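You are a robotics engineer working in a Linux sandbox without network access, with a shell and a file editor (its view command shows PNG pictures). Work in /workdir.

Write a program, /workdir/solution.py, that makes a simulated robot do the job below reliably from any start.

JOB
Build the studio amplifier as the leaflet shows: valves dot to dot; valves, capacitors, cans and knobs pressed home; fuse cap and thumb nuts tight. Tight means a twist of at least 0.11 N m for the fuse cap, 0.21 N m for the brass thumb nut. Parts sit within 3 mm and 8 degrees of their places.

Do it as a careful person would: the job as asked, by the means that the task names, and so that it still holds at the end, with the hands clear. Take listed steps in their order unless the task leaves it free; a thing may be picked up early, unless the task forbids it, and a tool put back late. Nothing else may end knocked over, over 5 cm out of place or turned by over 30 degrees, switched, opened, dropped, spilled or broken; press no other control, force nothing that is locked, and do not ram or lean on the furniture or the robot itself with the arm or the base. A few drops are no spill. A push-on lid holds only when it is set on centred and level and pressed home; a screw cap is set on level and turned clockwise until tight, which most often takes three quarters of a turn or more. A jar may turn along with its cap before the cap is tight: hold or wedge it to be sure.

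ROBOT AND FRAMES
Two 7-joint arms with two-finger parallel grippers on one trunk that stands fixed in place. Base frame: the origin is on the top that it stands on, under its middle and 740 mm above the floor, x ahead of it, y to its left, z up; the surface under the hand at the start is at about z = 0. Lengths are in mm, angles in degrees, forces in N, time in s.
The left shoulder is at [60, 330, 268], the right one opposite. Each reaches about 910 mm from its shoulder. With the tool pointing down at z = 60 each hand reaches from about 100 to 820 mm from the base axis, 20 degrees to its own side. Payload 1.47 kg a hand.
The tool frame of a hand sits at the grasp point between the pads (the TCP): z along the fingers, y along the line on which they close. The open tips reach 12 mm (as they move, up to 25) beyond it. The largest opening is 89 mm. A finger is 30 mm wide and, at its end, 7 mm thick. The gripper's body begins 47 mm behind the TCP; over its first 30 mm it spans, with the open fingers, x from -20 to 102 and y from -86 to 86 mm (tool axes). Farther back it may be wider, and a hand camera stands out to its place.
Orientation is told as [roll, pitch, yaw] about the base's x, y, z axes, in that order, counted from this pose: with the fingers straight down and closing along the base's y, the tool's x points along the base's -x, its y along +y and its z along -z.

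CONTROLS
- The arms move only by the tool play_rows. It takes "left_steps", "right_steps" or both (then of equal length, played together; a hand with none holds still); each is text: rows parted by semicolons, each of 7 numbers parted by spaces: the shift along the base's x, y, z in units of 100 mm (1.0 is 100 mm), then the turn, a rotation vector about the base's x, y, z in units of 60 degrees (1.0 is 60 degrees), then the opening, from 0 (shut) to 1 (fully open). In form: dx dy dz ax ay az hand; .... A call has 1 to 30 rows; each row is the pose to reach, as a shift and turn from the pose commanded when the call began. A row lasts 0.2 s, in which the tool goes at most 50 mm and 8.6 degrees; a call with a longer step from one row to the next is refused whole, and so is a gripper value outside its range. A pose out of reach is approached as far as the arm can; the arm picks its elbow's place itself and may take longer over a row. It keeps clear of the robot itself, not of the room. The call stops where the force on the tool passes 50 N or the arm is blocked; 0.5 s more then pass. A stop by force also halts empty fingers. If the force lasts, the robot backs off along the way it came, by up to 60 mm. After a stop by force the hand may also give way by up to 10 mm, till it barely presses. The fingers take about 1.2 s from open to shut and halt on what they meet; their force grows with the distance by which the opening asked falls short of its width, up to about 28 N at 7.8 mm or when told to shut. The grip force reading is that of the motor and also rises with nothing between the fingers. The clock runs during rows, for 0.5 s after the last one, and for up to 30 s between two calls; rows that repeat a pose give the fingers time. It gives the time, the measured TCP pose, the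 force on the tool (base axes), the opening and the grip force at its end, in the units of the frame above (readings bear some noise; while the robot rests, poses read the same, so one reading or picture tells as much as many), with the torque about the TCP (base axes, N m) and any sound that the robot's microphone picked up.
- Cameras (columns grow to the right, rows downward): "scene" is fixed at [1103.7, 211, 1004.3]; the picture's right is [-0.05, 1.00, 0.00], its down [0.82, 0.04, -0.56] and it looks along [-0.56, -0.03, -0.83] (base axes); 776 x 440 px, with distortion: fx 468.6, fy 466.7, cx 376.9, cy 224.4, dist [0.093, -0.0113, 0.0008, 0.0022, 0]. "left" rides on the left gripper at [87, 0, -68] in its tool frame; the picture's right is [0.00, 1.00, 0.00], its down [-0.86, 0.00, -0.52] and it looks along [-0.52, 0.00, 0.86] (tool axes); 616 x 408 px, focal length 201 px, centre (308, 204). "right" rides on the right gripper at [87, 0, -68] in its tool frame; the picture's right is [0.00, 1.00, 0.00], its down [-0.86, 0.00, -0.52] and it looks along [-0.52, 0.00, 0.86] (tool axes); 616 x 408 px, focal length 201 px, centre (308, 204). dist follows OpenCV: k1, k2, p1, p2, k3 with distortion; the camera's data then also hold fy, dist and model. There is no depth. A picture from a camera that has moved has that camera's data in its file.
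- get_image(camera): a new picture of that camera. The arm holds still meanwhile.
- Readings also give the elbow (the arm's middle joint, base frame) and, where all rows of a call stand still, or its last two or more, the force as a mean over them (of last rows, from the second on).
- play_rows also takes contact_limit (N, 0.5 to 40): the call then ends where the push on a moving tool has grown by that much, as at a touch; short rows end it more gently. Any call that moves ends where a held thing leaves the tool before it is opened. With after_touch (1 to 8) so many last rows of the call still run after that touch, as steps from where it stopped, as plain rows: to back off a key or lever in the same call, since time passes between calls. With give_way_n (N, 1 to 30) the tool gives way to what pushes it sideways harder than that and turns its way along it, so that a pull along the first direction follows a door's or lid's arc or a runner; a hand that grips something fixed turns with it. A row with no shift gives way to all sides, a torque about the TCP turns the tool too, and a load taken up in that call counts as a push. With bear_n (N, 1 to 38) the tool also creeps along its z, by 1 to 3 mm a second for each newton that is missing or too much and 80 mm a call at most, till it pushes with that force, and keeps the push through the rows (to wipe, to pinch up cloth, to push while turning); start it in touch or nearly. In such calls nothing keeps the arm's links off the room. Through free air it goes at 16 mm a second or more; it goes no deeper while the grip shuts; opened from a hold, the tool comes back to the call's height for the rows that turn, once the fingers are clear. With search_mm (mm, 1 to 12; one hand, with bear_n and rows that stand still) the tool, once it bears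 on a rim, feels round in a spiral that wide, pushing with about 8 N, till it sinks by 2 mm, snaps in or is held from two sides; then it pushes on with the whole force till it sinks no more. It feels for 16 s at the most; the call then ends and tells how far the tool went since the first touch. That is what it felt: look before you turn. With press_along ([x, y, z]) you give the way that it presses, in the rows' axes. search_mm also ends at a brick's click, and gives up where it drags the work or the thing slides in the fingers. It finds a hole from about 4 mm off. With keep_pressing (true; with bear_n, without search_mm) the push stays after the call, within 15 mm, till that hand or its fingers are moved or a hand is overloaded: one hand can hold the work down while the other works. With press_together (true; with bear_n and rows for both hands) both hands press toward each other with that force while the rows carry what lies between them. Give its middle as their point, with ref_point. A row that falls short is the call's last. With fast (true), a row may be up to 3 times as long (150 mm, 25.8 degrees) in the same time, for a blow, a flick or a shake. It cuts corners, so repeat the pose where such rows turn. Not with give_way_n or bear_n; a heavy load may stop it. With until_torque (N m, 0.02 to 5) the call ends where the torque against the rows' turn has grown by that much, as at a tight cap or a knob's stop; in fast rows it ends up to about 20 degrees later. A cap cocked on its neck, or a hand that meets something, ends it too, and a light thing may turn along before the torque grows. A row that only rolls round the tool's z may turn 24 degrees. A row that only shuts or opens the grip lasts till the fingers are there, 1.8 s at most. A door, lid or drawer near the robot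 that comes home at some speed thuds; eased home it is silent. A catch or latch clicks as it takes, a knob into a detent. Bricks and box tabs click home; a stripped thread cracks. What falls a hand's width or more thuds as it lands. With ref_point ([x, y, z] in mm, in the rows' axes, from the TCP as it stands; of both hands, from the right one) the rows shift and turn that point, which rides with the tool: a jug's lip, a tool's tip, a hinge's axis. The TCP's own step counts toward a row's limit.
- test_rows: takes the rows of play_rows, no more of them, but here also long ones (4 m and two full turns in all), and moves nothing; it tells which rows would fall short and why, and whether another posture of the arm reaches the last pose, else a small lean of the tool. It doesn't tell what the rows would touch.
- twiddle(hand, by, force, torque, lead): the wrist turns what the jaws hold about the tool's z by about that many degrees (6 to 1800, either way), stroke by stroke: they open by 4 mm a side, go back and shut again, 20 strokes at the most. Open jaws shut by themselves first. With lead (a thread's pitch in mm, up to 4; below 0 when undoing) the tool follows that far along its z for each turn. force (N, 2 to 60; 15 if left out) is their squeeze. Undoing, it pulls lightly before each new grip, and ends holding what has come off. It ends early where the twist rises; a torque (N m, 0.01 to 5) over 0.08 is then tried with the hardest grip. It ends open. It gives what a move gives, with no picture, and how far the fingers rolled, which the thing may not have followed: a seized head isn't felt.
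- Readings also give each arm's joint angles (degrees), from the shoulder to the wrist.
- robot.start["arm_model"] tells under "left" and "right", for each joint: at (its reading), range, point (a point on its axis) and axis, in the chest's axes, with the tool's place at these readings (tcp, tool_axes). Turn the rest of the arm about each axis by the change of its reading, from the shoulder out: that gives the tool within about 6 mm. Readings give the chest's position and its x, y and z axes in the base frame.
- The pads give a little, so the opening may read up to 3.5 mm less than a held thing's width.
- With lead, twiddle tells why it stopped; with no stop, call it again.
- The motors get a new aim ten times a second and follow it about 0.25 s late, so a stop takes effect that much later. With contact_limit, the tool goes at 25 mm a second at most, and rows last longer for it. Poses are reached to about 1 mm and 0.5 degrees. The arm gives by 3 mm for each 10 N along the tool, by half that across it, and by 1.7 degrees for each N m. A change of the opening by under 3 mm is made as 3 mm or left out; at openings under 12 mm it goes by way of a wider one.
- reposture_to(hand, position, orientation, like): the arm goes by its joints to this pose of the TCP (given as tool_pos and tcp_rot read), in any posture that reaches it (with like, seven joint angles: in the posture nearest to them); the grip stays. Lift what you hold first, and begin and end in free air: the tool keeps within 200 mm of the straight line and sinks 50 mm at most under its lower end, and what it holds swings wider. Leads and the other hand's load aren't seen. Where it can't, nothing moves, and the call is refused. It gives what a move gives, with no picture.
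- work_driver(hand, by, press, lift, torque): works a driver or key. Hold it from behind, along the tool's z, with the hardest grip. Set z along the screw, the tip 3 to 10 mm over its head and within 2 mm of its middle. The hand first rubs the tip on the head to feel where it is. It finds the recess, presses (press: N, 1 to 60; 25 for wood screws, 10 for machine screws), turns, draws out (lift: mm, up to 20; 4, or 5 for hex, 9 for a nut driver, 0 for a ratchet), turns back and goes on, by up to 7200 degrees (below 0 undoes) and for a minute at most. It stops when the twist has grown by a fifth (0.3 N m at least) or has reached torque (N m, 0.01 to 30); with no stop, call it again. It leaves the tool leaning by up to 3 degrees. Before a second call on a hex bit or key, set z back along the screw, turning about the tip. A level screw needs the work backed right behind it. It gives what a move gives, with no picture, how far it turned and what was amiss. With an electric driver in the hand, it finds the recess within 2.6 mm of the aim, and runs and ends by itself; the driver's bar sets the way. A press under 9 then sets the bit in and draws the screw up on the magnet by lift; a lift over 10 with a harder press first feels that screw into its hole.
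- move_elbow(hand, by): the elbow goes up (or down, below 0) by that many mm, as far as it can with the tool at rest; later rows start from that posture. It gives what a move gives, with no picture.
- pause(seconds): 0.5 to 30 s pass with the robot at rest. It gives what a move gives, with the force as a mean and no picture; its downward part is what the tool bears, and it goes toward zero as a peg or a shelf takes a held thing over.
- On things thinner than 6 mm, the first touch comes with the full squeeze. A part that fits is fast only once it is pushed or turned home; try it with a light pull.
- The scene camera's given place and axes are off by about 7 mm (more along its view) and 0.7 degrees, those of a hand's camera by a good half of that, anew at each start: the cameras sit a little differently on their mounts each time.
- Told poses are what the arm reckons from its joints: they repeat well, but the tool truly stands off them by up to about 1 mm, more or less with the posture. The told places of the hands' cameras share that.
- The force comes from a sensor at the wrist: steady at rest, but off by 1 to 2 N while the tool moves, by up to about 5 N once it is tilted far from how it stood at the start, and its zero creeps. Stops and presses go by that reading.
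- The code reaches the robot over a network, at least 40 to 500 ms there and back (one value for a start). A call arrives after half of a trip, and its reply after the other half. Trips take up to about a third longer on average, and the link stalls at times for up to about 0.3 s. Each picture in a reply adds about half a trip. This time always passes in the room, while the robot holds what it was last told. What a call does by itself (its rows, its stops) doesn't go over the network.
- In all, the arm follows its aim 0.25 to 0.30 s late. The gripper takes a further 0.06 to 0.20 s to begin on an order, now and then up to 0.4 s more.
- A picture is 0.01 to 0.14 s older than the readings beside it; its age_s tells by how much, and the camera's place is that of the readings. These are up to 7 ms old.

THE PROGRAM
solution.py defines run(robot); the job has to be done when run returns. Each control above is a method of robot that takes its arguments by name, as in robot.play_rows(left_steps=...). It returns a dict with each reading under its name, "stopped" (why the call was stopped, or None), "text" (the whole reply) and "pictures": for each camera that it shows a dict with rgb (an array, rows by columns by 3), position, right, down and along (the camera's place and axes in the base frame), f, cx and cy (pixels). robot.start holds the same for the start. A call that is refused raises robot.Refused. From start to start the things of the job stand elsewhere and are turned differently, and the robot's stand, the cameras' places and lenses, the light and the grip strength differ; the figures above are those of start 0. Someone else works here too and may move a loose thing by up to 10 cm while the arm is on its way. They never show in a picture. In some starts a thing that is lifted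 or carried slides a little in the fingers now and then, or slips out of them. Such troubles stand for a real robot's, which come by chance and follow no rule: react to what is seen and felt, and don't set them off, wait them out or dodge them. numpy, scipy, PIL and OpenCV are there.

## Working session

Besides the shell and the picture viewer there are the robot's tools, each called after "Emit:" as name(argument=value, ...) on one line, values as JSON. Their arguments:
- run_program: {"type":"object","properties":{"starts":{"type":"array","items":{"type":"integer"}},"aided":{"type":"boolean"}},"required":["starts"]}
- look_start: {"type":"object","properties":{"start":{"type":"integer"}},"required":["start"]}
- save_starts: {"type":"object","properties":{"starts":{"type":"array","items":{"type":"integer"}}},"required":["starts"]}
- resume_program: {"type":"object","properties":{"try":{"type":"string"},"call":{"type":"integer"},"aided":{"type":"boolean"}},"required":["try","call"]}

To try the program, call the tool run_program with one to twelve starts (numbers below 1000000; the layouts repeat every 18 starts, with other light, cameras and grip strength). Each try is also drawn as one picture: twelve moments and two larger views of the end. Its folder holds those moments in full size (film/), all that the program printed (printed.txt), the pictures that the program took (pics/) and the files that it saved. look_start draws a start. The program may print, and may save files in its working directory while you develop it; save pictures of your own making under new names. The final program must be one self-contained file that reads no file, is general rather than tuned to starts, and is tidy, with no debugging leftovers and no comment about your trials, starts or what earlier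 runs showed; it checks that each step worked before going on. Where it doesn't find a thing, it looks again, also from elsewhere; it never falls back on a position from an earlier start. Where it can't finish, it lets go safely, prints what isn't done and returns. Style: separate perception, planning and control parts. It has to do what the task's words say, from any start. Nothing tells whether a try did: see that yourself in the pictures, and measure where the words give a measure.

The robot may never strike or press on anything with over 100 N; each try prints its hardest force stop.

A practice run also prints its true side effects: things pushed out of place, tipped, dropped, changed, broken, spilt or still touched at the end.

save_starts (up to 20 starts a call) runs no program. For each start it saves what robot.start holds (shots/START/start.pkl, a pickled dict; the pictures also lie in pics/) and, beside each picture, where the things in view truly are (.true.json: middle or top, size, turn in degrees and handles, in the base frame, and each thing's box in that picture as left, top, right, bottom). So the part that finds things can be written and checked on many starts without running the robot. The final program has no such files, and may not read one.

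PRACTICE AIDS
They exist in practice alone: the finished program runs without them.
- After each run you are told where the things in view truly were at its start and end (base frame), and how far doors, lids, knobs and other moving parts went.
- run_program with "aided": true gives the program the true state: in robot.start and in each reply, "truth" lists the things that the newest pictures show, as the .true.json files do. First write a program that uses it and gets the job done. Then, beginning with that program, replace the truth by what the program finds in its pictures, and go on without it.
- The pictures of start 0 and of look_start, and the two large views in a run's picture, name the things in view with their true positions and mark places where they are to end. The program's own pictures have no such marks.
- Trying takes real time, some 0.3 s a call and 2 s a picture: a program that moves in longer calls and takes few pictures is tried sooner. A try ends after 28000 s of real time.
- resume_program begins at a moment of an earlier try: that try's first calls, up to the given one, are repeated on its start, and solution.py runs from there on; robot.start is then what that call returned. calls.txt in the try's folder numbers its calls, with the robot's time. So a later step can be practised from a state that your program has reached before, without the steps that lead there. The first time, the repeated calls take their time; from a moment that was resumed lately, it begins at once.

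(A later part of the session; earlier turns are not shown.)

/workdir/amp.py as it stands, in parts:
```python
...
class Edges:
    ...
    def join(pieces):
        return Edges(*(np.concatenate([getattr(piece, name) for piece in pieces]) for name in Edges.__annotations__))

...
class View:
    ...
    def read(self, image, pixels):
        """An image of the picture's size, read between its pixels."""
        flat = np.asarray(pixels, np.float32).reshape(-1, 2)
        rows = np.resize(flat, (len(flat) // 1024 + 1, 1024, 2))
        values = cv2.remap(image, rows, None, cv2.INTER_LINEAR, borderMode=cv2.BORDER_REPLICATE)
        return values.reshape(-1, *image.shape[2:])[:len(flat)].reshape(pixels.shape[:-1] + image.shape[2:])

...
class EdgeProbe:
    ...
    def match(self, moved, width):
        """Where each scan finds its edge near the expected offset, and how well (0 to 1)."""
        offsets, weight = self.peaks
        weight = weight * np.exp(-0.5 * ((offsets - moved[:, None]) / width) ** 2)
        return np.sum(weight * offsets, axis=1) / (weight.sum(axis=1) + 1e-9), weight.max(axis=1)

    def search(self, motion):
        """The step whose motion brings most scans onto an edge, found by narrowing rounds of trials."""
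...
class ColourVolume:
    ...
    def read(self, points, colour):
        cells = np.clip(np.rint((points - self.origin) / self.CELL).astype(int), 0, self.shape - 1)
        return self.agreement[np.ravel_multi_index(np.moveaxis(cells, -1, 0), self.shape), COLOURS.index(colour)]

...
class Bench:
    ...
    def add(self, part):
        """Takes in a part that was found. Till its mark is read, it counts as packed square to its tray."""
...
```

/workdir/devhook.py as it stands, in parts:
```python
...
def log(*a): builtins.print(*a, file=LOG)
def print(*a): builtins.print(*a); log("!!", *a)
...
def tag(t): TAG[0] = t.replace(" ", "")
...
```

```bash
cd /workdir; cat src/35_parts.py | sed -n 1,158p
```

```text
class Curve:
    """A smooth surface of revolution, given by (radius, height) pairs from the bottom up."""

    def __init__(self, *profile, brighter=+1):
        profile, self.brighter = np.array(profile, float), brighter
        run = np.r_[0, np.cumsum(norm(np.diff(profile, axis=0)))]
        at = np.linspace(0, run[-1], int(run[-1] / 2.5) + 2)
        rings = np.stack([np.interp(at, run, column) for column in profile.T], axis=1)
        slope = unit(np.gradient(rings, axis=0))[:, None, :, None]
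        out = spokes(np.arange(0, 360, 10))
        self.points = rings[:, None, :1] * out + rings[:, None, 1:] * Z
        self.normals = slope[:, :, 1] * out - slope[:, :, 0] * Z

    def contour(self, eye):
        """Where the surface turns away from an eye."""
        table = np.dstack([np.sum(self.normals * (eye - self.points), axis=-1), self.points, self.normals])
        found = []
        for a, b in ((table[:-1], table[1:]), (table, np.roll(table, 1, axis=1))):
            crossing = a[..., 0] * b[..., 0] < 0
            a, b = a[crossing], b[crossing]
            found.append(a + (b - a) * (a[:, :1] / (a[:, :1] - b[:, :1])))
        points, normals = np.split(np.concatenate(found)[:, 1:], 2, axis=1)
        return Edges(points, unit(np.cross(normals, points - eye)), np.stack([normals] * 2, axis=1),
                     self.brighter * normals)


def dome(radius, height, top):
    return [(radius * np.cos(a), height + (top - height) * np.sin(a)) for a in np.linspace(0, 1.45, 8)]


def top_rim(radius, height):
    return Edges.circle((0, 0, height), radius, faces=((0, 1), (1, 0)), spacing=2.5)


def bottom_rim(radius, height, brighter=+1):
    return Edges.circle((0, 0, height), radius, brighter, faces=((0, -1), (1, 0)), spacing=2.5)


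def disc(radius, height, brighter=0, x=0):
    return Edges.circle((x, 0, height), radius, brighter, spacing=2.0)


@dataclass
class Mark:
    """What tells which way round a part is: points that show lighter than some others beside them."""
    light: np.ndarray
    dark: np.ndarray
    normal: np.ndarray
    least_contrast: float
    band: tuple              # the heights between which the part's outline lies near the mark

    @property
    def face(self):
        return ("foot", "side", "top")[int(self.normal[2]) + 1]


def dot(radius):
    """The white dot on a valve's base."""
    def patch(*sizes):
        flat = np.concatenate([size * spokes(np.arange(0, 360, 30)) for size in sizes])
        return radius * spokes(np.degrees(flat[:, 0] / radius) - 90) + (29.6 + flat[:, 1:2]) * Z

    return Mark(patch(1.2, 2.8), patch(6, 7), -Y, 0.12, (14, 42))


def beside(points, shift):
    return np.vstack([points + shift, points - shift])


POINTER_LINE = np.array([(0, y, 18.6) for y in np.arange(3.5, 8.1, 0.75)])
POINTER = Mark(beside(POINTER_LINE, 1.8 * X), POINTER_LINE, Z, 0.03, (17, 19))
PIN_LINES = beside(np.arange(0, 10)[:, None] * Z, 6 * X)
PINS = Mark(PIN_LINES, np.vstack([beside(PIN_LINES, 3 * X), beside(PIN_LINES, 3 * Y)]), -Z, 0.08, (12, 30))


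@dataclass(eq=False)
class Kind:
    """A sort of part. Its frame has its origin at its foot, z along its axis and a valve's dot toward -y."""
    name: str
    solids: list
    curves: list
    rims: list
    cues: list               # (point, colour): what pictures show there; the first one is searched for
    shows: float             # the least share of its outline that a close picture of it shows
    sunk: float = 0.0        # how deep it stands in a tray's hole
    mark: Mark = None

    @cached_property
    def height(self):
        return max(solid.pose[2, 3] + solid.half[2] for solid in self.solids)

    @cached_property
    def radius(self):
        return max(solid.half[1] for solid in self.solids)

    @property
    def width(self):
        return 2 * self.radius

    def marked_on(self, *faces):
        return self.mark is not None and self.mark.face in faces

    @cached_property
    def surround(self):
        """Points beside the first cue that lie clear of the part."""
        reach = np.max([solid.half for solid in self.solids], axis=0) + 7
        return self.cues[0][0] + reach * spokes([0, 90, 180, 270])

    def outline(self, eye):
        return Edges.join([rim.facing(eye) for rim in self.rims] + [curve.contour(eye) for curve in self.curves])


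def stack(*steps):
    """Cylinders on one another, each as (radius, top), from the foot up."""
    return [Solid.cylinder(0, 0, bottom, top, radius)
            for bottom, (radius, top) in zip([0] + [top for _, top in steps], steps)]


def on_axis(*cues):
    return [(height * Z, colour) for height, colour in cues]


KNOB = Kind("knob", stack((13, 18)), [Curve((12.5, 0), (12.5, 15))], [bottom_rim(12.6, 0.6), disc(9.2, 17.9, -1)],
            on_axis((5, "dim"), (18, "brass")), 0.38, mark=POINTER)
FUSE = Kind("fuse", stack((5, 38)), [Curve((4.8, 0), (4.8, 37), brighter=0)], [top_rim(4.8, 37.6), bottom_rim(4.8, 0.5, 0)],
            on_axis((35, "detail"), (26, "detail"), (17, "detail")), 0.24, sunk=15)
CAP = Kind("fuse cap", stack((12.7, 26)), [Curve((12.4, 0), (12.4, 25))], [top_rim(12.4, 25.6), bottom_rim(12.4, 0.5)],
           on_axis((13, "red"), (3, "red"), (23, "red")), 0.36)
CAPACITOR = Kind("capacitor", stack((9, 13), (16.5, 85)), [Curve((15.7, 18), (15.7, 84))],
                 [top_rim(15.9, 84), disc(13.2, 85), bottom_rim(16.2, 14.3)],
                 on_axis((48, "blue"), (30, "blue"), (66, "blue"), (13, "dark")), 0.36, sunk=13, mark=PINS)
DRIVER = Kind("driver valve", stack((9, 14), (14.5, 38), (13.5, 80)),
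              [Curve((14.1, 15), (14.1, 38)), Curve((13.4, 38), *dome(13.5, 68, 80.4))],
              [bottom_rim(14.2, 15), top_rim(14.4, 38.3)],
              on_axis((26, "dark"), (48, "dim"), (58, "dim"), (72, "detail")), 0.25, sunk=14, mark=dot(14.0))
CAN = Kind("shield can", stack((21.8, 74)), [Curve((20.7, 0), (20.7, 74), brighter=0)],
           [top_rim(20.9, 74), disc(7.7, 74, +1), bottom_rim(20.8, 0.6, 0)],
           [(74 * Z, "dark"), *((74 * Z + 15 * out, "metal") for out in spokes([0, 90, 180, 270]))], 0.31)
OUTPUT = Kind("output valve", stack((9, 14), (16.5, 45), (22.5, 98), (15, 117)),
              [Curve((16.4, 15), (16.4, 39)),
               Curve((15, 39), (16.8, 50), (20.8, 66), (22.6, 79), (20.9, 88), (15.6, 98), *dome(14.3, 104, 118))],
              [bottom_rim(16.4, 15), top_rim(16.3, 39.4)],
              on_axis((26, "brown"), (58, "dim"), (76, "dim"), (108, "detail")), 0.23, sunk=14, mark=dot(16.5))
RECTIFIER = Kind("rectifier valve", stack((9, 14), (16.5, 39), (18, 107)),
                 [Curve((16.4, 15), (16.4, 39)), Curve((15.2, 39), (18.1, 47), *dome(18, 91, 108))],
                 [bottom_rim(16.4, 15), top_rim(16.2, 39.5)],
                 on_axis((26, "red"), (58, "dim"), (74, "dim"), (98, "detail")), 0.23, sunk=14, mark=dot(16.5))
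GUARD = Kind("valve guard", [Solid.box((-116, -28, 0), (116, 28, 21))], [],
             [Edges.rectangle(116, 28, 21, faces=((0, 1), (1, 0)), spacing=4),
              *(disc(3.6, 21, x=x) for x, _ in POSTS)],
             [(np.array([x, y, 18.0]), "dim") for x in (0, -110, 110) for y in (0, -20, 20)], 0.48)
NUT = Kind("thumb nut", stack((14.3, 16)), [Curve((14, 7), (14, 15), brighter=0)],
           [top_rim(13.8, 15.5), bottom_rim(13.9, 7, 0), disc(3, 15.9, +1)],
           [(13 * Z, "brass"), *((16 * Z + 9 * out, "brass") for out in spokes([0, 90, 180, 270]))], 0.22)

STOCK = {VALVE_TRAY: [CAPACITOR, DRIVER, OUTPUT] * 2 + [RECTIFIER],
         SMALL_TRAY: [KNOB] * 3 + [FUSE, CAP, GUARD] + [CAN, NUT] * 2}
```

```bash
cd /workdir; grep -n "STEP\|!!\|RECOVER\|GRASP\|EXAMINE" runs/009_start52/log.txt | tail -32 | cut -c1-150; awk '/#285 /,/#330 /' runs/009_start52/log.txt | grep bear | sed -e 's/  */ /g' | cut -c1-170
```

```text
271:STEP valve guard (0, 0) cpu37
272:GRASP valve guard left spin-180 pitch10 cost8.8 open70 socket
297:STEP thumb nut (100, 0) cpu38
298:GRASP thumb nut left spin-70 pitch0 cost0.0 open43 socket
309:!! Setback: the thumb nut slipped out of the fingers.
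310:RECOVER
333:EXAMINE thumb nut True 0.26 at[ 751.6  340.8   20.  -147.8    0. ] mark -
335:STEP thumb nut (100, 0) cpu42
336:GRASP thumb nut left spin-70 pitch0 cost0.0 open43 socket
438:STEP thumb nut (-100, 0) cpu43
439:GRASP thumb nut left spin-70 pitch0 cost0.0 open43 socket
443:GRASP thumb nut left spin-70 pitch0 cost0.0 open43 socket
684:!! Setback: the thumb nut does not come tight.
685:RECOVER
705:STEP thumb nut (-100, 0) cpu47
706:GRASP thumb nut left spin-20 pitch0 cost0.0 open43 socket
948:!! Setback: the thumb nut does not come tight.
949:RECOVER
969:STEP thumb nut (-100, 0) cpu51
970:GRASP thumb nut left spin-10 pitch0 cost0.0 open43 socket
1213:!! Setback: the thumb nut does not come tight.
1214:RECOVER
1234:STEP thumb nut (-100, 0) cpu55
1235:GRASP thumb nut left spin0 pitch0 cost0.0 open43 socket
1476:!! Setback: the thumb nut does not come tight.
1477:RECOVER
1497:STEP thumb nut (-100, 0) cpu58
1498:GRASP thumb nut left spin-10 pitch0 cost0.0 open43 socket
1597:!! Setback: the thumb nut slipped out of the fingers.
1598:RECOVER
1619:EXAMINE thumb nut True 0.26 at[410.5 140.9  63.7   0.7  88.1] mark -
1623:!! Not done: thumb nut.
 #289 t594 l play19 bear_=4,until=0.32 p[516.1 80.8 202.8] h-213.9 l0.3 F[ 1.9 -2.8 3.5] T[0.01, -0.03, 0.02] w28.3 foot173.1
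 #290 t598 l play18 bear_=4,until=0.32 p[513.5 81.6 202.2] h4.9 l0.3 F[-2.9 -0.4 4.9] T[0.03, 0.08, 0.04] w28.3 foot172.5
 #299 t615 l play19 bear_=4,until=0.32 p[515.1 81.3 201.8] h-213.8 l0.2 F[ 2. -4.9 3. ] T[-0.18, 0.0, 0.03] w27.5 foot172.1
 #300 t620 l play18 bear_=4,until=0.32 p[514.2 81.6 201.3] h5.0 l0.3 F[-4.2 -0.5 4.4] T[-0.01, 0.09, 0.03] w27.5 foot171.6
 #309 t636 l play19 bear_=4,until=0.32 p[515.9 80.8 201. ] h-213.9 l0.3 F[-0.9 -2.3 4.5] T[-0.12, 0.06, 0.02] w28.3 foot171.3
 #310 t641 l play18 bear_=4,until=0.32 p[513.3 81.6 200.6] h4.8 l0.4 F[-3.4 -0.2 4.2] T[0.02, 0.07, 0.04] w28.3 foot170.9
 #318 t657 l play19 bear_=4,until=0.32 p[515.5 81.1 200.2] h-214.3 l0.5 F[ 3.2 -4.3 2.9] T[-0.12, -0.04, 0.04] w28.3 foot170.5
 #319 t661 l play18 bear_=4,until=0.32 p[513.9 81.5 199.6] h4.8 l0.1 F[-1.9 -2.1 3.5] T[0.09, 0.11, 0.03] w27.9 foot169.9
 #328 t678 l play19 bear_=4,until=0.32 p[515.9 80.9 200.3] h-214.7 l0.6 F[ 0.5 -2.1 4.7] T[0.06, 0.06, 0.02] w27.5 foot170.6
 #329 t683 l play18 bear_=4,until=0.32 p[513.3 81.5 200. ] h4.3 l0.3 F[-2.4 0.3 3.9] T[0.05, 0.12, 0.0] w27.5 foot170.3
```

```bash
cd /workdir; sed -n 425,475p runs/009_start52/log.txt | grep -v '^  pic' | sed -e 's/  */ /g; s/, /,/g' | cut -c1-170;  sed -n 475,684p runs/009_start52/log.txt | grep bear | sed -e 's/  */ /g; s/, /,/g' | cut -c1-170 | awk 'NR%6==0'
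```

```text
 #336 t693 l play1 p[515.1 83.4 200.6] h-65.6 l0.1 F[0.4 0. 0. ] T[0.0,0.06,0.0] w36.8
 #337 t695 l play1 p[514.1 83. 200.5] h-65.7 l0.2 F[-2.3 -0.8 0.7] T[0.03,0.1,0.01] w28.3
 #338 t699 l play19 bear_=4,until=0.32 p[516. 80.8 200. ] h-214.6 l0.4 F[-0.8 -2.1 4.7] T[-0.17,0.1,0.03] w28.3 foot170.3
 #339 t702 l play18 bear_=4,until=0.32 p[514.8 82.2 198.4] h80.9 l0.2 F[0.8 0.4 0.5] T[0.07,0.11,-0.14] w27.5 foot168.7 ['stopped in row 10: the torque grew by the amount
 #340 t704 l play1 p[514.6 81.8 198.4] h81.0 l0.2 F[0.3 0. 0.2] T[0.01,0.04,0.01] w36.3
 #341 t705 l play1 p[514.9 82.8 200.4] h81.0 l0.2 F[0.4 0.1 0. ] T[0.0,0.07,0.01] w36.3
 #342 t706 l play3 p[514.4 83.2 200.2] h-218.9 l0.3 F[0.2 0. 0.3] T[0.0,0.02,0.0] w36.3
 #343 t708 l play1 p[514.5 83. 201.4] h-219.2 l0.3 F[ 0.4 -0.2 0.3] T[0.03,0.05,0.01] w36.3
 #344 t709 l play1 p[514.4 82.8 200.2] h-219.2 l0.3 F[0.1 0. 0.1] T[0.01,0.0,0.0] w36.3
 #345 t710 l play1 p[514.3 81.9 200.5] h-218.9 l0.1 F[-1. -0.1 0. ] T[0.05,-0.02,-0.08] w27.5
 #346 t712 l play18 bear_=4,until=0.32 p[514.8 81.6 200.4] h-221.9 l0.2 F[-1.5 -0.1 0.6] T[0.01,0.02,-0.03] w27.5 foot170.7 ['stopped in row 2: the torque grew by the amo
 #347 t713 l play1 p[515. 81.5 200.3] h-221.9 l0.2 F[0.4 0. 0. ] T[0.01,0.06,0.01] w36.8
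 #348 t715 l play5 p[514.9 82.1 285.4] h-221.9 l0.2 F[ 0.2 -0.1 -0.4] T[0.01,0.02,0.0] w36.8
STEP thumb nut (-100,0) cpu43
GRASP thumb nut left spin-70 pitch0 cost0.0 open43 socket
 #349 t719 l play15 fast p[751.7 340.8 135.2] h-217.8 l0.1 F[0.2 0.1 0.5] T[-0.02,0.02,0.01] w42.8 q[ -3 53 5 53 -4 74 -37]
CONFIRM thumb nut True 0.42 at[ 753.6 336.3 20. -147.8 0. ] mark -
GRASP thumb nut left spin-70 pitch0 cost0.0 open43 socket
 #351 t721 l play2 fast p[753.9 335.8 134.2] h-217.8 l0.1 F[0.3 0.2 0.2] T[-0.02,0.04,0.01] w42.8 q[ -3 54 5 52 -4 74 -37]
CONFIRM thumb nut True 0.45 at[ 753.8 336.2 20. -147.8 0. ] mark -
 #353 t723 l play1 p[754. 336.8 120.5] h-217.8 l0.4 F[ 0.3 -0.1 0.8] T[0.02,0.04,0.01] w42.8
 #354 t726 l play15 conta=6 p[753.5 335.7 48.8] h-217.8 l0.1 F[ 0. -0.1 0.2] T[0.02,0.0,0.01] w42.8
 #355 t728 l play1 p[753.2 336.7 50. ] h-217.8 l0.1 F[ 0.2 -0.3 0.2] T[0.04,0.04,0.0] w42.8
 #356 t729 l play1 p[753.2 336.5 49.9] h-217.8 l0.1 F[ 0.1 -0.4 0.4] T[0.03,0.02,0.01] w28.3
 #357 t731 l play6 p[753.8 336.6 134.7] h-217.8 l0.1 F[ 0.1 0.2 -0.4] T[-0.02,0.02,0.0] w28.3 foot105.0
 #358 t736 l play16 fast p[349.1 198.2 292.5] h-215.2 l0.1 F[ 0.3 0. -0.5] T[0.0,0.06,0.01] w28.3 foot262.8 q[ 8 -33 13 135 7 77 -18]
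LOAD thumb nut True 0.60 at[ 346.5 200.9 254.6 -145.2 2.3] mark - in tool [-3.8 -0.6 37.9] [ 2.4 0. -56.9]
LINEUP True 0.64 n300 e[0.4 0.4] yaw0.45
 #360 t738 l play2 fast p[353.2 193.8 301.5] h-214.7 l2.3 F[ 0.1 0. -0.3] T[0.01,0.01,0.0] w28.3 foot263.5 q[ 8 -34 13 135 8 76 -18]
LOAD thumb nut True 0.64 at[ 351.3 195.9 263.6 -144.7 0.2] mark - in tool [-4.3 -0.7 37.8] [ 2.5 0.1 -56.9]
LINEUP True 0.66 n326 e[-0.1 0.5] yaw0.46
 #362 t743 l play19 p[350.3 198.4 301. ] h-67.6 l2.4 F[ 0.4 0. -0.2] T[0.01,0.04,0.0] w28.3 foot263.1
 #363 t744 l play3 p[349.6 197.8 302.1] h-44.5 l2.4 F[ 0.3 -0.1 -0.2] T[0.01,0.04,0.0] w28.3 foot264.2
 #364 t746 l play4 p[348.4 199.1 229. ] h-44.7 l2.4 F[ 0.4 -0.1 -0.1] T[0.01,0.06,0.01] w28.3 foot191.1
LOAD thumb nut True 0.50 at[350.4 197.7 191.3 25.3 0.4] mark - in tool [-4. 0.2 37.5] [ 2.4 -0.1 -57. ]
LINEUP True 0.75 n292 e[-0. 0.4] yaw0.55
 #366 t748 l play1 p[348.8 197.1 226.6] h-44.3 l2.5 F[ 0.1 0. -0.4] T[-0.02,0.03,0.02] w28.3 foot188.9
 #367 t749 l play1 p[348.8 198.3 226.9] h-44.7 l2.7 F[ 0.4 -0.1 -0.2] T[0.01,0.05,0.01] w28.3 foot189.2
 #368 t751 l play5 conta=3 p[348.7 197. 214.3] h-44.7 l2.1 F[ 0.2 0. -0.2] T[0.0,0.04,0.01] w28.3 foot176.7
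 #369 t755 l play19 bear_=4,until=0.32 p[352. 195.2 201.5] h-196.4 l1.9 F[-2.7 -1.9 0.8] T[-0.01,0.14,0.0] w28.3 foot163.9
 #370 t759 l play16 bear_=4,until=0.32 p[349.2 193.7 200.5] h35.7 l2.0 F[-1.9 1.4 6.1] T[0.09,0.09,0.04] w28.3 foot162.9
 #371 t761 l play1 p[349.1 193.8 200.3] h35.3 l2.0 F[0.3 0. 0.2] T[0.0,0.04,0.01] w37.2
 #372 t762 l play1 p[350.2 196. 199.3] h35.7 l0.4 F[-0.1 -0.1 0.1] T[0.02,-0.01,0.01] w37.2
 #373 t764 l play7 p[350.8 193.8 199.6] h-189.1 l0.1 F[ 0.3 -0.1 0.4] T[0.01,0.06,0.01] w37.2
 #374 t767 l play7 p[352.1 195.3 199.2] h-54.0 l0.1 F[ 0.5 -0.1 0.1] T[0.01,0.07,0.01] w37.2
 #375 t768 l play1 p[350.1 195.3 200.4] h-55.1 l0.1 F[0.3 0. 0.1] T[-0.02,0.04,0.01] w37.2
 #397 t818 l play16 bear_=4,until=0.32 p[351.1 195. 199.1] h24.7 l0.2 F[-0.9 0.1 3.3] T[0.03,0.07,0.03] w27.5 foot169.4
 #424 t877 l play15 bear_=4,until=0.32 p[350.9 195.1 200.1] h24.9 l0.1 F[0.3 0. 4.3] T[-0.01,0.08,0.03] w27.5 foot170.4
 #451 t936 l play15 bear_=4,until=0.32 p[350.9 195.3 199.9] h23.8 l0.3 F[-3.2 -0.1 5.4] T[0.05,0.09,0.04] w27.5 foot170.2
 #478 t994 l play15 bear_=4,until=0.32 p[351.3 195.1 200.8] h23.2 l0.1 F[ 0.1 -0.6 4.4] T[0.03,0.03,0.02] w27.5 foot171.1
 #505 t1052 l play15 bear_=4,until=0.32 p[350.4 194.9 200. ] h23.4 l0.1 F[0.3 0.6 1.4] T[0.03,0.01,0.0] w27.5 foot170.3
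 #532 t1111 l play16 bear_=4,until=0.32 p[351.4 195.8 199.3] h23.1 l0.2 F[0.3 0.1 4. ] T[0.01,0.03,0.01] w27.5 foot169.6
 #559 t1170 l play16 bear_=4,until=0.32 p[349.8 195.3 200. ] h22.6 l0.0 F[0.7 1.2 4.3] T[-0.01,0.0,0.02] w28.3 foot170.3
```

View /workdir/runs/009_start52/film.png

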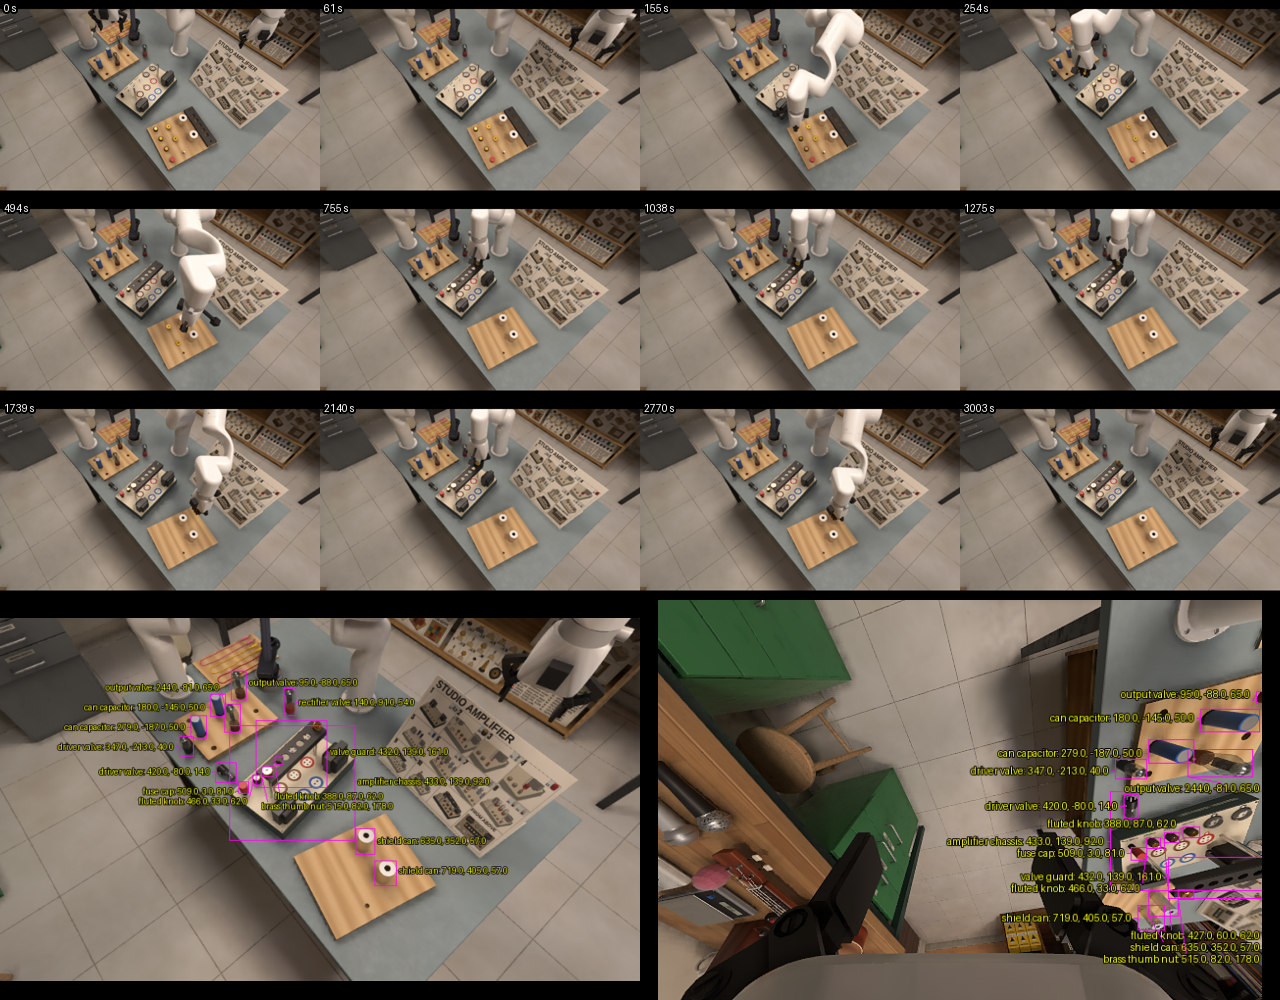

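```bash
cd /workdir; for r in runs/009_*; do echo "== $r picks $(grep -c '^GRASP' $r/log.txt) steps $(grep -c '^STEP' $r/log.txt)"; grep -B2 "slipped out" $r/log.txt | grep '^  #' | sed -e 's/  */ /g; s/, /,/g' | cut -c1-200; done
```

```text
== runs/009_start36 picks 14 steps 9
== runs/009_start37 picks 10 steps 9
== runs/009_start38 picks 13 steps 8
== runs/009_start39 picks 5 steps 4
== runs/009_start40 picks 5 steps 8
 #380 t597 l play9 p[544.8 184.3 234.5] h-53.9 l0.6 F[ 0.5 -0.6 0.5] T[0.08,0.08,0.01] w0.0 foot201.6 ['heard: thud','stopped in row 9: the held thing left the tool']
 #381 t598 l play1 p[544.9 184.4 234.6] h-53.9 l0.6 F[ 0.8 -0.2 -0.3] T[0.03,0.11,0.0] w0.0 foot201.7
== runs/009_start45 picks 10 steps 8
== runs/009_start46 picks 5 steps 5
== runs/009_start47 picks 7 steps 7
== runs/009_start48 picks 9 steps 7
== runs/009_start49 picks 1 steps 1
== runs/009_start50 picks 8 steps 7
 #749 t1978 r play3 bear_=8,searc=3 p[ 302.6 -118.8 108.2] h-213.9 l62.6 F[-0.1 0.7 0. ] T[-0.05,0.0,-0.08] w0.0 foot20.7 ['the right tool went since the first touch: [-3.2,-2.5,-1.1]','stopped in row
 #750 t1980 r play1 p[ 302.5 -118.9 108. ] h-214.0 l62.5 F[-0.2 0.5 -0.1] T[-0.04,-0.02,-0.04] w0.0 foot20.5
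== runs/009_start52 picks 17 steps 13
 #230 t480 l play14 fast p[702.1 302.6 293. ] h-217.7 l0.3 F[0.2 0.1 0.1] T[-0.02,0.03,0.0] w0.0 foot263.3 q[ 7 39 -8 52 5 90 -37] ['heard: thud','stopped in row 6: the held thing left the tool']
 #231 t481 l play1 p[702.1 302.6 292.9] h-217.7 l0.2 F[ 0.3 -0.1 0.1] T[0.01,0.04,0.01] w0.0 foot263.2
 #1423 t2955 l play1 p[350.6 196.1 203. ] h-57.1 l0.4 F[-0.7 -1.1 1.4] T[0.05,0.09,0.08] w27.9
 #1424 t2960 l play19 bear_=4,until=0.32 p[351.1 196.2 206.6] h-209.2 l0.5 F[-3.4 -3. 3.9] T[-0.08,0.21,0.09] w14.5 foot176.9
```

```bash
cd /workdir; for s in 36 47 45; do echo == $s; grep -v '^  pic' runs/009_start$s/log.txt | grep -B9 "fingers missed" | sed -e 's/  */ /g; s/, /,/g' | cut -c1-150; done
```

```text
== 36
 #214 t373 l play5 p[397.3 135.1 265.4] h-134.9 l10.5 F[-0.1 0. 0.1] T[0.0,-0.02,0.0] w65.7
STEP thumb nut (100,0) cpu38
GRASP thumb nut left spin60 pitch0 cost0.0 open43 socket
 #215 t376 l play13 fast p[651.8 253.9 134.1] h-263.1 l0.2 F[-0.1 0.1 -0.2] T[-0.01,-0.01,0.01] w42.5 q[ 16 30 -10 93 6 58 -80]
CONFIRM thumb nut True 0.57 at[652.2 254.1 20. 37.1 0. ] mark -
 #217 t377 l play1 p[652.2 254.1 120. ] h-263.1 l0.3 F[-0.1 -0.5 0.1] T[0.08,-0.01,0.01] w42.5
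 #218 t381 l play15 conta=6 p[652.5 254.2 49.4] h-262.6 l0.2 F[0.2 0.3 0. ] T[-0.05,0.02,0.01] w42.5
 #219 t382 l play1 p[652.6 254.2 49.1] h-262.6 l0.2 F[ 0.3 0. -0.1] T[0.01,0.05,0.01] w0.0
 #220 t384 l play1 p[652.6 254.2 49.1] h-262.6 l0.2 F[ 0.5 0. -0.1] T[0.0,0.08,0.02] w42.5
!! Setback: the fingers missed the thumb nut.
== 47
GRASP thumb nut left spin20 pitch0 cost0.0 open43 socket
 #258 t488 l play8 fast p[606.8 255.5 285.5] h-211.7 l0.2 F[0.5 0.3 0.3] T[-0.06,0.07,0.0] w43.2 q[ -2 15 11 89 -3 77 -22]
 #259 t490 l play11 fast p[688.6 304.6 134.4] h61.2 l0.0 F[0.5 0.2 0.3] T[-0.04,0.07,0.0] w43.2 q[ -12 38 19 82 -13 63 -109]
CONFIRM thumb nut True 0.48 at[687.4 303.4 20. 41.1 0. ] mark -
 #261 t492 l play1 p[687.9 303.5 120.4] h61.2 l0.0 F[1.2 0.5 0.6] T[-0.08,0.18,0.0] w43.2
 #262 t495 l play15 conta=6 p[686.5 303.4 48.7] h61.2 l0.1 F[0.8 0.4 0.6] T[-0.06,0.12,0.01] w43.2
 #263 t496 l play1 p[687.7 303.9 50.1] h61.2 l0.0 F[0.7 0.5 0.4] T[-0.08,0.11,0.0] w43.2
 #264 t498 l play1 p[688.3 303.2 50. ] h61.2 l0.0 F[0.5 0.4 0. ] T[-0.06,0.07,0.0] w0.0
 #265 t499 l play1 p[688.2 303.2 49.9] h61.2 l0.0 F[0.6 0.4 0.2] T[-0.07,0.09,0.0] w42.9
!! Setback: the fingers missed the thumb nut.
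== 45
 #116 t235 r play5 p[336.5 168.9 228.1] h-248.9 l0.4 F[0.2 0.3 0.3] T[-0.04,0.02,0.01] w0.0
STEP capacitor (34,68) cpu36
GRASP capacitor right spin-180 pitch75 cost20.2 open47 (-50,-40)
 #117 t265 r play20 fast p[ 316.4 -257.8 119.3] h-155.6 l16.0 F[0.1 0.1 0.7] T[0.01,-0.02,0.01] w47.4 q[ 50 -21 -33 152 -14 63 4]
CONFIRM capacitor True 0.69 e[1.1 0.2 0.7] yaw90.6 tilt90.4/90 mark -
 #119 t266 r play1 p[ 316.6 -258.6 104.4] h-155.6 l15.5 F[0.1 0.2 0.1] T[-0.01,0.02,0.01] w47.4
 #120 t270 r play15 conta=6 p[ 317.2 -258.1 34.6] h-155.0 l15.4 F[-0.1 0.2 1. ] T[0.01,-0.03,0.01] w47.4
 #121 t272 r play1 p[ 317.1 -258.2 34.6] h-154.9 l15.4 F[0. 0.2 0.5] T[-0.02,-0.02,0.01] w0.0
 #122 t273 r play1 p[ 317.1 -258.2 34.6] h-154.9 l15.4 F[0. 0.2 0.6] T[-0.01,-0.01,0.0] w46.7
!! Setback: the fingers missed the capacitor.
```

```bash
cd /workdir; cat > st.py <<'E'
import re,sys,glob,numpy as np
np.set_printoptions(precision=1,suppress=True,linewidth=200)
for r in sorted(glob.glob(f'runs/{sys.argv[1]}*')):
    out=[];tag='';seen=set();step=''
    for l in open(r+'/log.txt'):
        if l.startswith('STEP'): step=l.split(' cpu')[0][5:]
        if l.startswith('  pic'): tag=l.split()[1]
        m=re.match(r'CHASSIS (\w+) \d+ ([\d.]+) e\[(.*?)\] yaw([-\d.]+)',l)
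        if m: out.append(f"C{m[1][0]}({','.join(m[3].split())})")
        m=re.match(r'LINEUP (\w+) ([\d.]+) n\d+ e\[(.*?)\] yaw([-\d.]+)',l)
        if m and 'hover' in tag and step not in seen:
            seen.add(step); out.append(f"{step[:3]}{tag[5]}({','.join(m[3].split())})")
    print(r[-2:],' '.join(out).replace('.,',',').replace('.)',')'))
E
python st.py 009
```

```text
36 Cr(0,-0.6) Cl(-0,-1.3) knol(0.4,-1.2) knol(-0.1,-1.3) knol(-0.3,-1.3) fusl(0.3,-1.4) fusl(-0.7,-1.5) vall(-0,-1.4) thul(-0.3,-1.2) thul(0.3,-1.7)
37 Cr(0.1,-0.9) Cl(-0.8,-0.5) capr(0.7,-1.2) capr(0.6,-1.4) drir(0.4,-0.4) drir(0.4,-1) shil(-0.8,-0.2)
38 Cr(0.2,-0.1) Cl(-0.4,-0.2) knol(-0.3,0.4) knol(-1.7,0.2) knol(-1.8,2) fusl(-1.3,1) fusl(-1.8,0.9) vall(-0.5,-0) thul(-1.4,0.9) thul(1.8,1.3)
39 Cr(-1.1,-0.1) Cl(-1.8,-0.3) capr(-0.7,-0.8) capr(-1,-0.4) drir(-0.9,-0.1)
40 Cr(-0,-0.6) Cl(-1.8,-1) knol(-2.4,-1.9) knol(-2.2,-1.9) knol(-2.3,-1.7) fusl(-2.3,-2.9) fusl(-2.6,-3.4)
45 Cr(0,-0.1) Cl(-0,-0.5) capr(0.5,-0.9) capr(0.1,-0.9) drir(0.7,-0.1) drir(0.1,-0.3) shil(0.7,-0.1) shil(0.1,-0.3)
46 Cr(-2.2,-1.1) Cl(-1.8,-0.3)
47 Cr(-0.5,-0.9) Cl(1.1,-1.1) recr(-0.1,-1.1) outr(-0.8,-1.3) outr(-0.4,-1.3) vall(1.2,-1.1) thul(1.3,-0.8) thul(1.7,-0.6)
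48 Cr(-0.1,-1) Cl(-1.2,-0.6) recr(0.1,-1.3) outr(-0.2,-0.7) outr(-0.6,-1.1) vall(-1.1,-0.7) thul(-1.6,-1) thul(-1.1,0.1)
49 Cr(-1,-1.1) Cl(-1.7,-0.7)
50 Cr(-1.1,-0.7) Cl(-1.3,-0.1) recr(-0.6,-0.5) outr(-1,-0.7)
52 Cr(-0.4,0.2) Cl(0.1,0.1) knol(-0.2,0.3) knol(-0,-0.3) knol(-0,-0.1) fusl(0.1,0.1) fusl(-0.6,0.4) vall(-0.3,-0.2) thul(-1.3,1.3) thul(-0,0.4)
```

```bash
cd /workdir; cat src/50_finding.py
```

```text
# ======================================================================================================================
# Perception: loose parts
# ======================================================================================================================

@dataclass(eq=False)
class Part:
    kind: Kind
    pose: np.ndarray
    score: float = 1.0
    examined: bool = False   # whether it has been looked at closely from all round

    @property
    def axis(self):
        return self.pose[:3, 2]

    @property
    def middle(self):
        return place(self.pose, self.kind.height / 2 * Z)

    @property
    def upright(self):
        return angle_between(self.axis, Z) < 6

    @property
    def solids(self):
        return [solid.placed(self.pose) for solid in self.kind.solids]

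    def overlaps(self, solids):
        """Whether it would have to lie inside these solids."""
        kind = self.kind
        radius = min(kind.radius, (kind.height - kind.sunk) / 2, 14)
        core = np.linspace(kind.sunk + radius, kind.height - radius, 6)[:, None] * Z
        return clearance(solids, place(self.pose, core)).min() < radius - 5


class ColourVolume:
    """For every cell of a block of space, how far the views that see it agree on each colour."""
    CELL = 4.0

    def __init__(self, views, solids, centre, half_span):
        self.origin = np.array([centre[0] - half_span, centre[1] - half_span, 1.0])
        self.shape = np.array([2 * half_span // self.CELL, 2 * half_span // self.CELL, 40], int)
        cells = (self.origin + self.CELL * np.indices(self.shape).reshape(3, -1).T).astype(np.float32)
        votes, total = np.zeros((len(cells), len(COLOURS)), np.float32), np.full(len(cells), 0.6, np.float32)
        for view in views:
            pose = view.pose.astype(np.float32)
            local = (cells - pose[:3, 3]) @ pose[:3, :3]
            pixels = local[:, :2] * (view.focal / np.maximum(local[:, 2:], 1)) + view.centre.astype(np.float32)
            seen = np.flatnonzero(view.contains(pixels) & (local[:, 2] > 60))
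            seen = seen[view.read(ndimage.minimum_filter(view.depths(solids, 4), 2), pixels[seen] / 4) > local[seen, 2] - 3]
            aslant = ramp(norm(cells[seen, :2] - pose[:2, 3]) / pose[2, 3], -0.1, 0.45)
            weight = aslant * np.minimum(1.1, 1.4 * view.focal / local[seen, 2]) ** 2
            votes[seen] += view.read(view.colours, pixels[seen]) * weight[:, None]
            total[seen] += weight
        self.agreement = votes / (255 * total[:, None])

    def read(self, points, colour):
        cells = np.clip(np.rint((points - self.origin) / self.CELL).astype(int), 0, self.shape - 1)
        return self.agreement[np.ravel_multi_index(np.moveaxis(cells, -1, 0), self.shape), COLOURS.index(colour)]

    def likeness(self, kind, feet, axes):
        """How well a kind's colours show, for parts at these places."""
        shown = [self.read(feet + axes @ point, colour) for point, colour in kind.cues]
        around = [self.read(feet + axes @ point, kind.cues[0][1]) for point in kind.surround]
        return np.exp(np.log(np.array(shown) + 0.1).mean(axis=0)) - 0.1 - 0.4 * np.mean(around, axis=0)

    def guesses(self, kind, ways, count, ground):
        """The likeliest distinct poses of a kind that rests in one of these ways."""
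        point, colour = kind.cues[0]
        plan = self.origin * (1, 1, 0) + self.CELL * np.indices([*self.shape[:2], 1]).reshape(3, -1).T
        level, found = ground(plan), []
        for axes, height in ways:
            cues = plan + (level + height + (axes @ point)[2])[:, None] * Z
            feet = cues[(level + height >= 0) & (self.read(cues, colour) > 0.15)] - axes @ point
            scores = self.likeness(kind, feet, axes)
            best = np.argsort(-scores)[:3000 // len(ways) + 30]
            found += [Part(kind, pose_of(feet[i], axes), scores[i]) for i in best if scores[i] > 0.12]
        found.sort(key=lambda part: -part.score)
        ends = np.array([[part.pose[:3, 3], place(part.pose, kind.cues[-1][0])] for part in found])
        chosen, free = [], np.ones(len(found), bool)
        while free.any() and len(chosen) < count:
            best = int(np.argmax(free))
            chosen.append(found[best])
            free &= norm(ends - ends[best]).max(axis=1) > min(16, 1.5 * kind.radius)
        return chosen


def resting_ways(kind):
    """The axes and the height of the foot, in groups: a part stands (perhaps in a hole), lies or leans."""
    if kind is GUARD:
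        return [[(turn(Z, yaw), 0) for yaw in range(0, 180, 4)]]
    groups = [[(np.eye(3), -sunk) for sunk in {0, kind.sunk}],
              [(turn(Z, yaw) @ turn(Y, 90), kind.radius) for yaw in range(0, 360, 10)]]
    if kind.height > 75:
        groups.append([(turn(Z, yaw) @ turn(Y, tilt), height)
                       for yaw in range(0, 360, 12) for tilt in (22, 34, 48, 66) for height in (3, 10)])
    return groups


def plausibility(axis):
    """Parts mostly stand or lie, and seldom lean."""
    return 1.0 if axis[2] > 0.9999 else 0.9 if abs(axis[2]) < 0.15 else 0.8


def fit_part(part, views, solids, doubt):
    """The part where its outline fits the views best, scored by how much of that outline shows."""
    kind, pose = part.kind, part.pose
    if part.axis[2] > 0.9999:
        ways = freedom([doubt * X, doubt * Y], [doubt / 2 * Z] if kind is GUARD else [])
    elif abs(part.axis[2]) < 0.15:
        across = np.cross(Z, part.axis)
        ways = freedom([2 * doubt * part.axis, doubt * across, 0.7 * Z], [1.5 * doubt * Z, 1.5 * across],
                       part.middle - pose[:3, 3])
    else:
        ways = freedom(doubt * np.eye(3), 1.5 * doubt * pose[:3, :2].T, part.middle - pose[:3, 3])
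    fit = fit_outline(kind.outline, pose, views, solids, ways, (8, 4, 3) if doubt > 2 else (5, 3))
    return Part(kind, fit.pose, fit.support * fit.count / (fit.count + 10))


def fit_held(part, tool, pivot, view, solids):
    """A part in the fingers where it fits a view best. It may have slid between the pads or swung about them."""
    (x, y, z), pivot = tool[:3, :3].T, pivot - part.pose[:3, 3]
    fits = [fit_outline(part.kind.outline, part.pose, [view], solids,
                        freedom([slid * x, 0.4 * y, slid * z], [1.4 * slid * y, 0.4 * x, 0.4 * z], pivot), reaches)
            for slid, reaches in ((1, (5, 3)), (6, (14, 8, 4, 3)))]
    fit = fits[fits[1].support > 1.2 * fits[0].support]
    return Part(part.kind, fit.pose, fit.support)


def variants(part):
    """Poses that are easily mistaken for that of a lying or leaning part."""
    cue = place(part.pose, part.kind.cues[0][0])
    if abs(part.axis[2]) < 0.15:
        poses = [swung(part.pose, turn(Z, yaw), cue) for yaw in (0, 180)]
        poses = [shifted(pose, shift * part.axis) for pose in poses for shift in (-24, -6, 6, 24)]
    else:
        poses = [swung(part.pose, turn(axis, 10), cue) for axis in spokes(np.arange(0, 360, 60))]
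    return [Part(part.kind, pose) for pose in poses]


def find_parts(wanted, views, solids, centre, half_span, ground):
    """The parts that show within a square of the bench, as many of each kind as are wanted at the most."""
    volume = ColourVolume(views, solids, centre, half_span)

    def judge(guess):
        near = sorted(views, key=lambda view: norm(view.eye - guess.middle) + 1e4 * ~view.sees(guess.middle, solids))
        part = fit_part(guess, near[:5], solids, 3)
        if 0.97 < part.axis[2] < 0.9999:
            return Part(part.kind, part.pose, 0.0)
        likeness = volume.likeness(part.kind, part.pose[:3, 3], part.pose[:3, :3])
        part.score *= np.sqrt(max(likeness, 0)) * plausibility(part.axis) * (not part.overlaps(solids))
        return part

    candidates = []
    for kind in dict.fromkeys(wanted):
        for rank, ways in enumerate(resting_ways(kind)):
            count = (60 if kind is FUSE else 3 * wanted.count(kind) + 3) // (2 if rank else 1)
            parts = sorted(map(judge, volume.guesses(kind, ways, count, ground)), key=lambda part: -part.score)
            if rank and kind.height > 75:
                parts += [judge(guess) for part in parts[:2] if part.score > 0.08 for guess in variants(part)]
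            candidates += parts
    found, wanted = [], list(wanted)
    for part in sorted(candidates, key=lambda part: -part.score):
        if part.kind in wanted and part.score > 0.1 and not part.overlaps([s for other in found for s in other.solids]):
            wanted.remove(part.kind)
            found.append(part)
    return found


# ======================================================================================================================
# Perception: which way round a part is
# ======================================================================================================================

def mark_contrast(part, view, solids):
    """For each turn of the part about its axis, how plainly a view shows its mark there, and what that counts for."""
    mark = part.kind.mark

    def near_mark(eye):
        edges = part.kind.outline(eye)
        return edges.where((edges.points[:, 2] > mark.band[0]) & (edges.points[:, 2] < mark.band[1]))

    pose = fit_outline(near_mark, part.pose, [view], solids, freedom(1.5 * part.pose[:3, :2].T), (4, 3)).pose
    turns = Rotation.from_euler("z", np.arange(360)[:, None], degrees=True).as_matrix().transpose(0, 2, 1)
    light, dark = place(pose, mark.light @ turns), place(pose, mark.dark @ turns)
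    sight = view.eye - light.mean(axis=1)
    squareness = np.sum(unit(sight) * (mark.normal @ turns @ pose[:3, :3].T), axis=1)
    weight = ramp(squareness, 0.12, 0.6) * np.minimum(1, 170 / norm(sight)) ** 2 * view.sees(light.mean(axis=1), solids)
    return view.at(view.tones, light)[..., 0].mean(axis=1) - view.at(view.tones, dark)[..., 0].mean(axis=1), weight


def read_mark(part, views, solids, within=180):
    """By how much the part's frame has to turn about its axis to lie on its mark, or None if no mark shows."""
    contrasts, weights = zip(*(mark_contrast(part, view, solids) for view in views))
    plainness = np.sum(np.multiply(contrasts, weights), axis=0) / (np.sum(weights, axis=0) + 0.15)
    best = int(np.argmax(plainness * (np.abs(wrap(np.arange(360))) <= within)))
    if plainness[best] < part.kind.mark.least_contrast:
        return None
    hump = best + np.arange(-15, 16)
    return wrap(np.average(hump, weights=np.maximum(plainness[hump % 360] - 0.6 * plainness[best], 0)))
```

```bash
cd /workdir; cat > st2.py <<'E'
import re,sys,glob,numpy as np
for r in sorted(glob.glob(f'runs/{sys.argv[1]}*')):
    L=open(r+'/log.txt').read().split('\n'); 
    for i,l in enumerate(L):
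        m=re.match(r'GRASP knob (\w+) spin(-?\d+) pitch(\d+)',l)
        if not m: continue
        o=f"{r[-2:]} spin{m[2]} p{m[3]}"; got=False
        for k in L[i+1:i+60]:
            if k.startswith(('GRASP','STEP')): break
            c=re.match(r'(CONFIRM|LOAD) knob \w+ [\d.]+ e\[.*?\] yaw([-\d.]+) \S+ mark (\S+)',k)
            if c: o+=f" {c[1][0]}:err{c[2]},mk{c[3]}"
            w=re.search(r' w([\d.]+) foot',k)
            if w and not got: o+=f" w{w[1]}"; got=True
            if 'snap' in k: o+=' SNAP w'+re.search(r' w([\d.]+)',k)[1]
        if got: print(o)
E
python st2.py 009; grep -h "POINTER\|8 flutes\|flute" -r src | head
```

```text
36 spin30 p0 C:err-5.7,mk-0.6 w23.9 L:err3.6,mk9.9 L:err3.8,mk1.2 L:err2.2,mk-3.2 SNAP w23.9
36 spin-200 p0 C:err0.5,mk-0.4 w24.5 L:err1.2,mk1.3 L:err-0.1,mk-2.4 SNAP w24.5
36 spin-150 p10 C:err3.1,mk3.0 w25.1 L:err1.6,mk-1.2 L:err1.7,mk-1.0 SNAP w25.1
38 spin50 p0 C:err-4.5,mk1.9 w26.0 L:err2.7,mk7.4 L:err2.7,mk0.4 L:err1.7,mk-1.8 SNAP w26.0
38 spin0 p0 C:err-5.9,mk-0.9 w26.0 L:err0.1,mk5.9 L:err-0.1,mk-1.0 L:err0.0,mk1.3 SNAP w24.8
38 spin-140 p0 C:err3.2,mk0.0 w26.0 L:err0.8,mk-3.6 L:err1.4,mk-0.3 SNAP w26.0
40 spin50 p0 C:err-0.7,mk-1.1 w25.9 L:err4.2,mk4.6 L:err0.1,mk-4.1 SNAP w25.9
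40 spin10 p0 C:err-3.3,mk-3.7 w25.7 L:err2.9,mk6.3 L:err3.4,mk0.1 L:err2.7,mk-0.6 SNAP w24.5
40 spin40 p0 C:err-2.0,mk-2.4 w25.7 L:err3.8,mk5.5 L:err2.8,mk-0.4 L:err1.8,mk-3.0 SNAP w24.7
52 spin60 p0 C:err0.9,mk-0.1 w24.8 L:err2.1,mk0.9 L:err1.2,mk-2.8 SNAP w24.4
52 spin-210 p0 C:err-0.3,mk-2.2 w25.2 L:err0.5,mk1.5 L:err0.8,mk-0.8 SNAP w24.4
52 spin-160 p10 C:err1.6,mk1.2 w23.9 L:err0.1,mk-2.3 L:err-0.2,mk-0.8 SNAP w23.9
POINTER_LINE = np.array([(0, y, 18.6) for y in np.arange(3.5, 8.1, 0.75)])
POINTER = Mark(beside(POINTER_LINE, 1.8 * X), POINTER_LINE, Z, 0.03, (17, 19))
            on_axis((5, "dim"), (18, "brass")), 0.38, mark=POINTER)
```

```bash
cd /workdir; cat > st3.py <<'E'
import re,sys,glob,collections
T=collections.defaultdict(list)
for r in sorted(glob.glob(f'runs/{sys.argv[1]}*')):
    L=[l for l in open(r+'/log.txt') if not l.startswith('  pic')]; step=''
    for i,l in enumerate(L):
        if l.startswith('STEP'): step=l[5:].split(' (')[0]
        if 'bear_=28' in l and 'foot' in l and 'foot' in L[i-1]:
            f0=re.search(r'foot([\d.]+)',L[i-1])[1]; f1=re.search(r'foot([\d.]+)',l)[1]
            t=int(re.search(r' t(\d+)',l)[1])-int(re.search(r' t(\d+)',L[i-1])[1])
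            w=re.search(r'touch: \[(.*?)\]',l); w=w[1].replace(' ','') if w else ''
            T[step].append(f"{r[-2:]}:{f0}>{f1}{'S' if 'snap' in l else ''}[{w}]{t}s")
for k,v in T.items(): print(k,' '.join(v[:16]))
E
python st3.py 009
```

```text
knob 36:63.7>52.6S[-0.5,0.5,-1.2]8s 36:63.7>51.9S[-1.0,-0.5,-12.0]3s 36:56.8>51.2S[-0.7,-0.5,-2.1]9s 38:64.7>51.6S[-0.2,0.6,-13.2]4s 38:63.7>44.7S[0.8,1.4,-18.5]6s 38:63.3>51.1S[0.0,-0.7,-12.1]3s 40:59.0>52.7S[0.0,0.5,-1.3]8s 40:64.5>44.5S[1.1,0.7,-9.2]11s 40:64.8>44.8S[0.2,1.2,-19.7]5s 52:54.7>53.0S[0.0,0.8,-1.4]8s 52:63.4>50.0S[-0.6,0.5,-13.5]3s 52:54.5>53.1S[-0.8,0.1,-1.2]9s
capacitor 37:49.2>38.9S[1.1,1.4,-9.4]3s 37:49.1>37.8S[0.4,0.4,-10.8]4s 39:49.0>38.1S[1.1,1.0,-10.6]4s 39:49.3>37.5S[0.9,-0.3,-11.6]8s 45:49.4>42.4[0.0,-6.8,-7.4]17s 45:48.6>38.0S[1.1,1.1,-8.9]4s
driver valve 37:49.3>36.3S[-0.3,-0.5,-13.1]4s 37:48.2>36.5S[0.6,0.6,-9.9]4s 39:48.0>36.1S[-0.1,0.5,-11.8]3s 45:49.6>36.4S[0.3,0.7,-10.0]4s 45:48.2>36.7S[0.5,0.7,-10.7]4s
shield can 37:51.5>50.7[1.0,-1.2,-0.4]17s 37:123.9>122.7[-0.8,-0.6,-0.1]17s 37:124.0>123.9[-0.7,0.1,-0.1]17s 37:123.9>123.9[0.3,-0.1,0.0]17s 37:123.6>123.7[-0.9,-0.2,0.2]17s 37:123.7>123.5[-0.5,-0.1,0.0]17s 37:124.4>124.4[-0.7,-0.7,-0.1]17s 37:124.1>124.0[-0.4,-0.3,-0.1]17s 37:124.2>124.1[0.2,-0.2,-0.1]18s 37:123.8>123.9[-0.2,-0.4,-0.1]18s 37:124.5>124.3[-0.1,0.3,-0.1]17s 37:123.9>123.0[3.8,0.3,-1.0]18s 37:125.1>123.7[1.1,-4.7,-1.4]17s 37:124.0>123.8[-0.5,0.4,-0.1]18s 37:124.1>123.9[-0.3,-0.5,-0.1]17s 37:124.0>123.5[-0.7,0.1,-0.1]17s
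rectifier valve 47:48.1>35.9S[-0.5,-0.7,-12.0]11s 48:47.8>36.0S[0.4,1.0,-10.8]4s 50:48.9>41.4[1.6,2.2,-5.7]4s 50:48.5>36.1S[-1.0,0.4,-12.2]10s
output valve 47:48.6>36.6S[0.5,1.8,-12.1]4s 47:47.8>35.6S[-1.8,0.0,-12.3]12s 48:49.0>37.7S[0.9,2.0,-9.2]6s 48:48.8>41.8[1.7,2.7,-5.7]4s 48:48.1>35.4S[-1.3,0.1,-12.6]12s 50:48.2>40.5[2.3,2.9,-6.5]4s 50:130.0>129.9[0.0,0.3,-0.1]18s 50:128.6>128.5[0.0,0.9,0.2]18s 50:127.1>121.4[-1.8,8.1,-6.3]18s 50:127.3>126.0[2.9,0.9,-1.4]17s 50:122.3>118.2[1.5,6.1,-5.2]18s 50:49.1>40.6[2.6,-0.8,-8.6]12s
```

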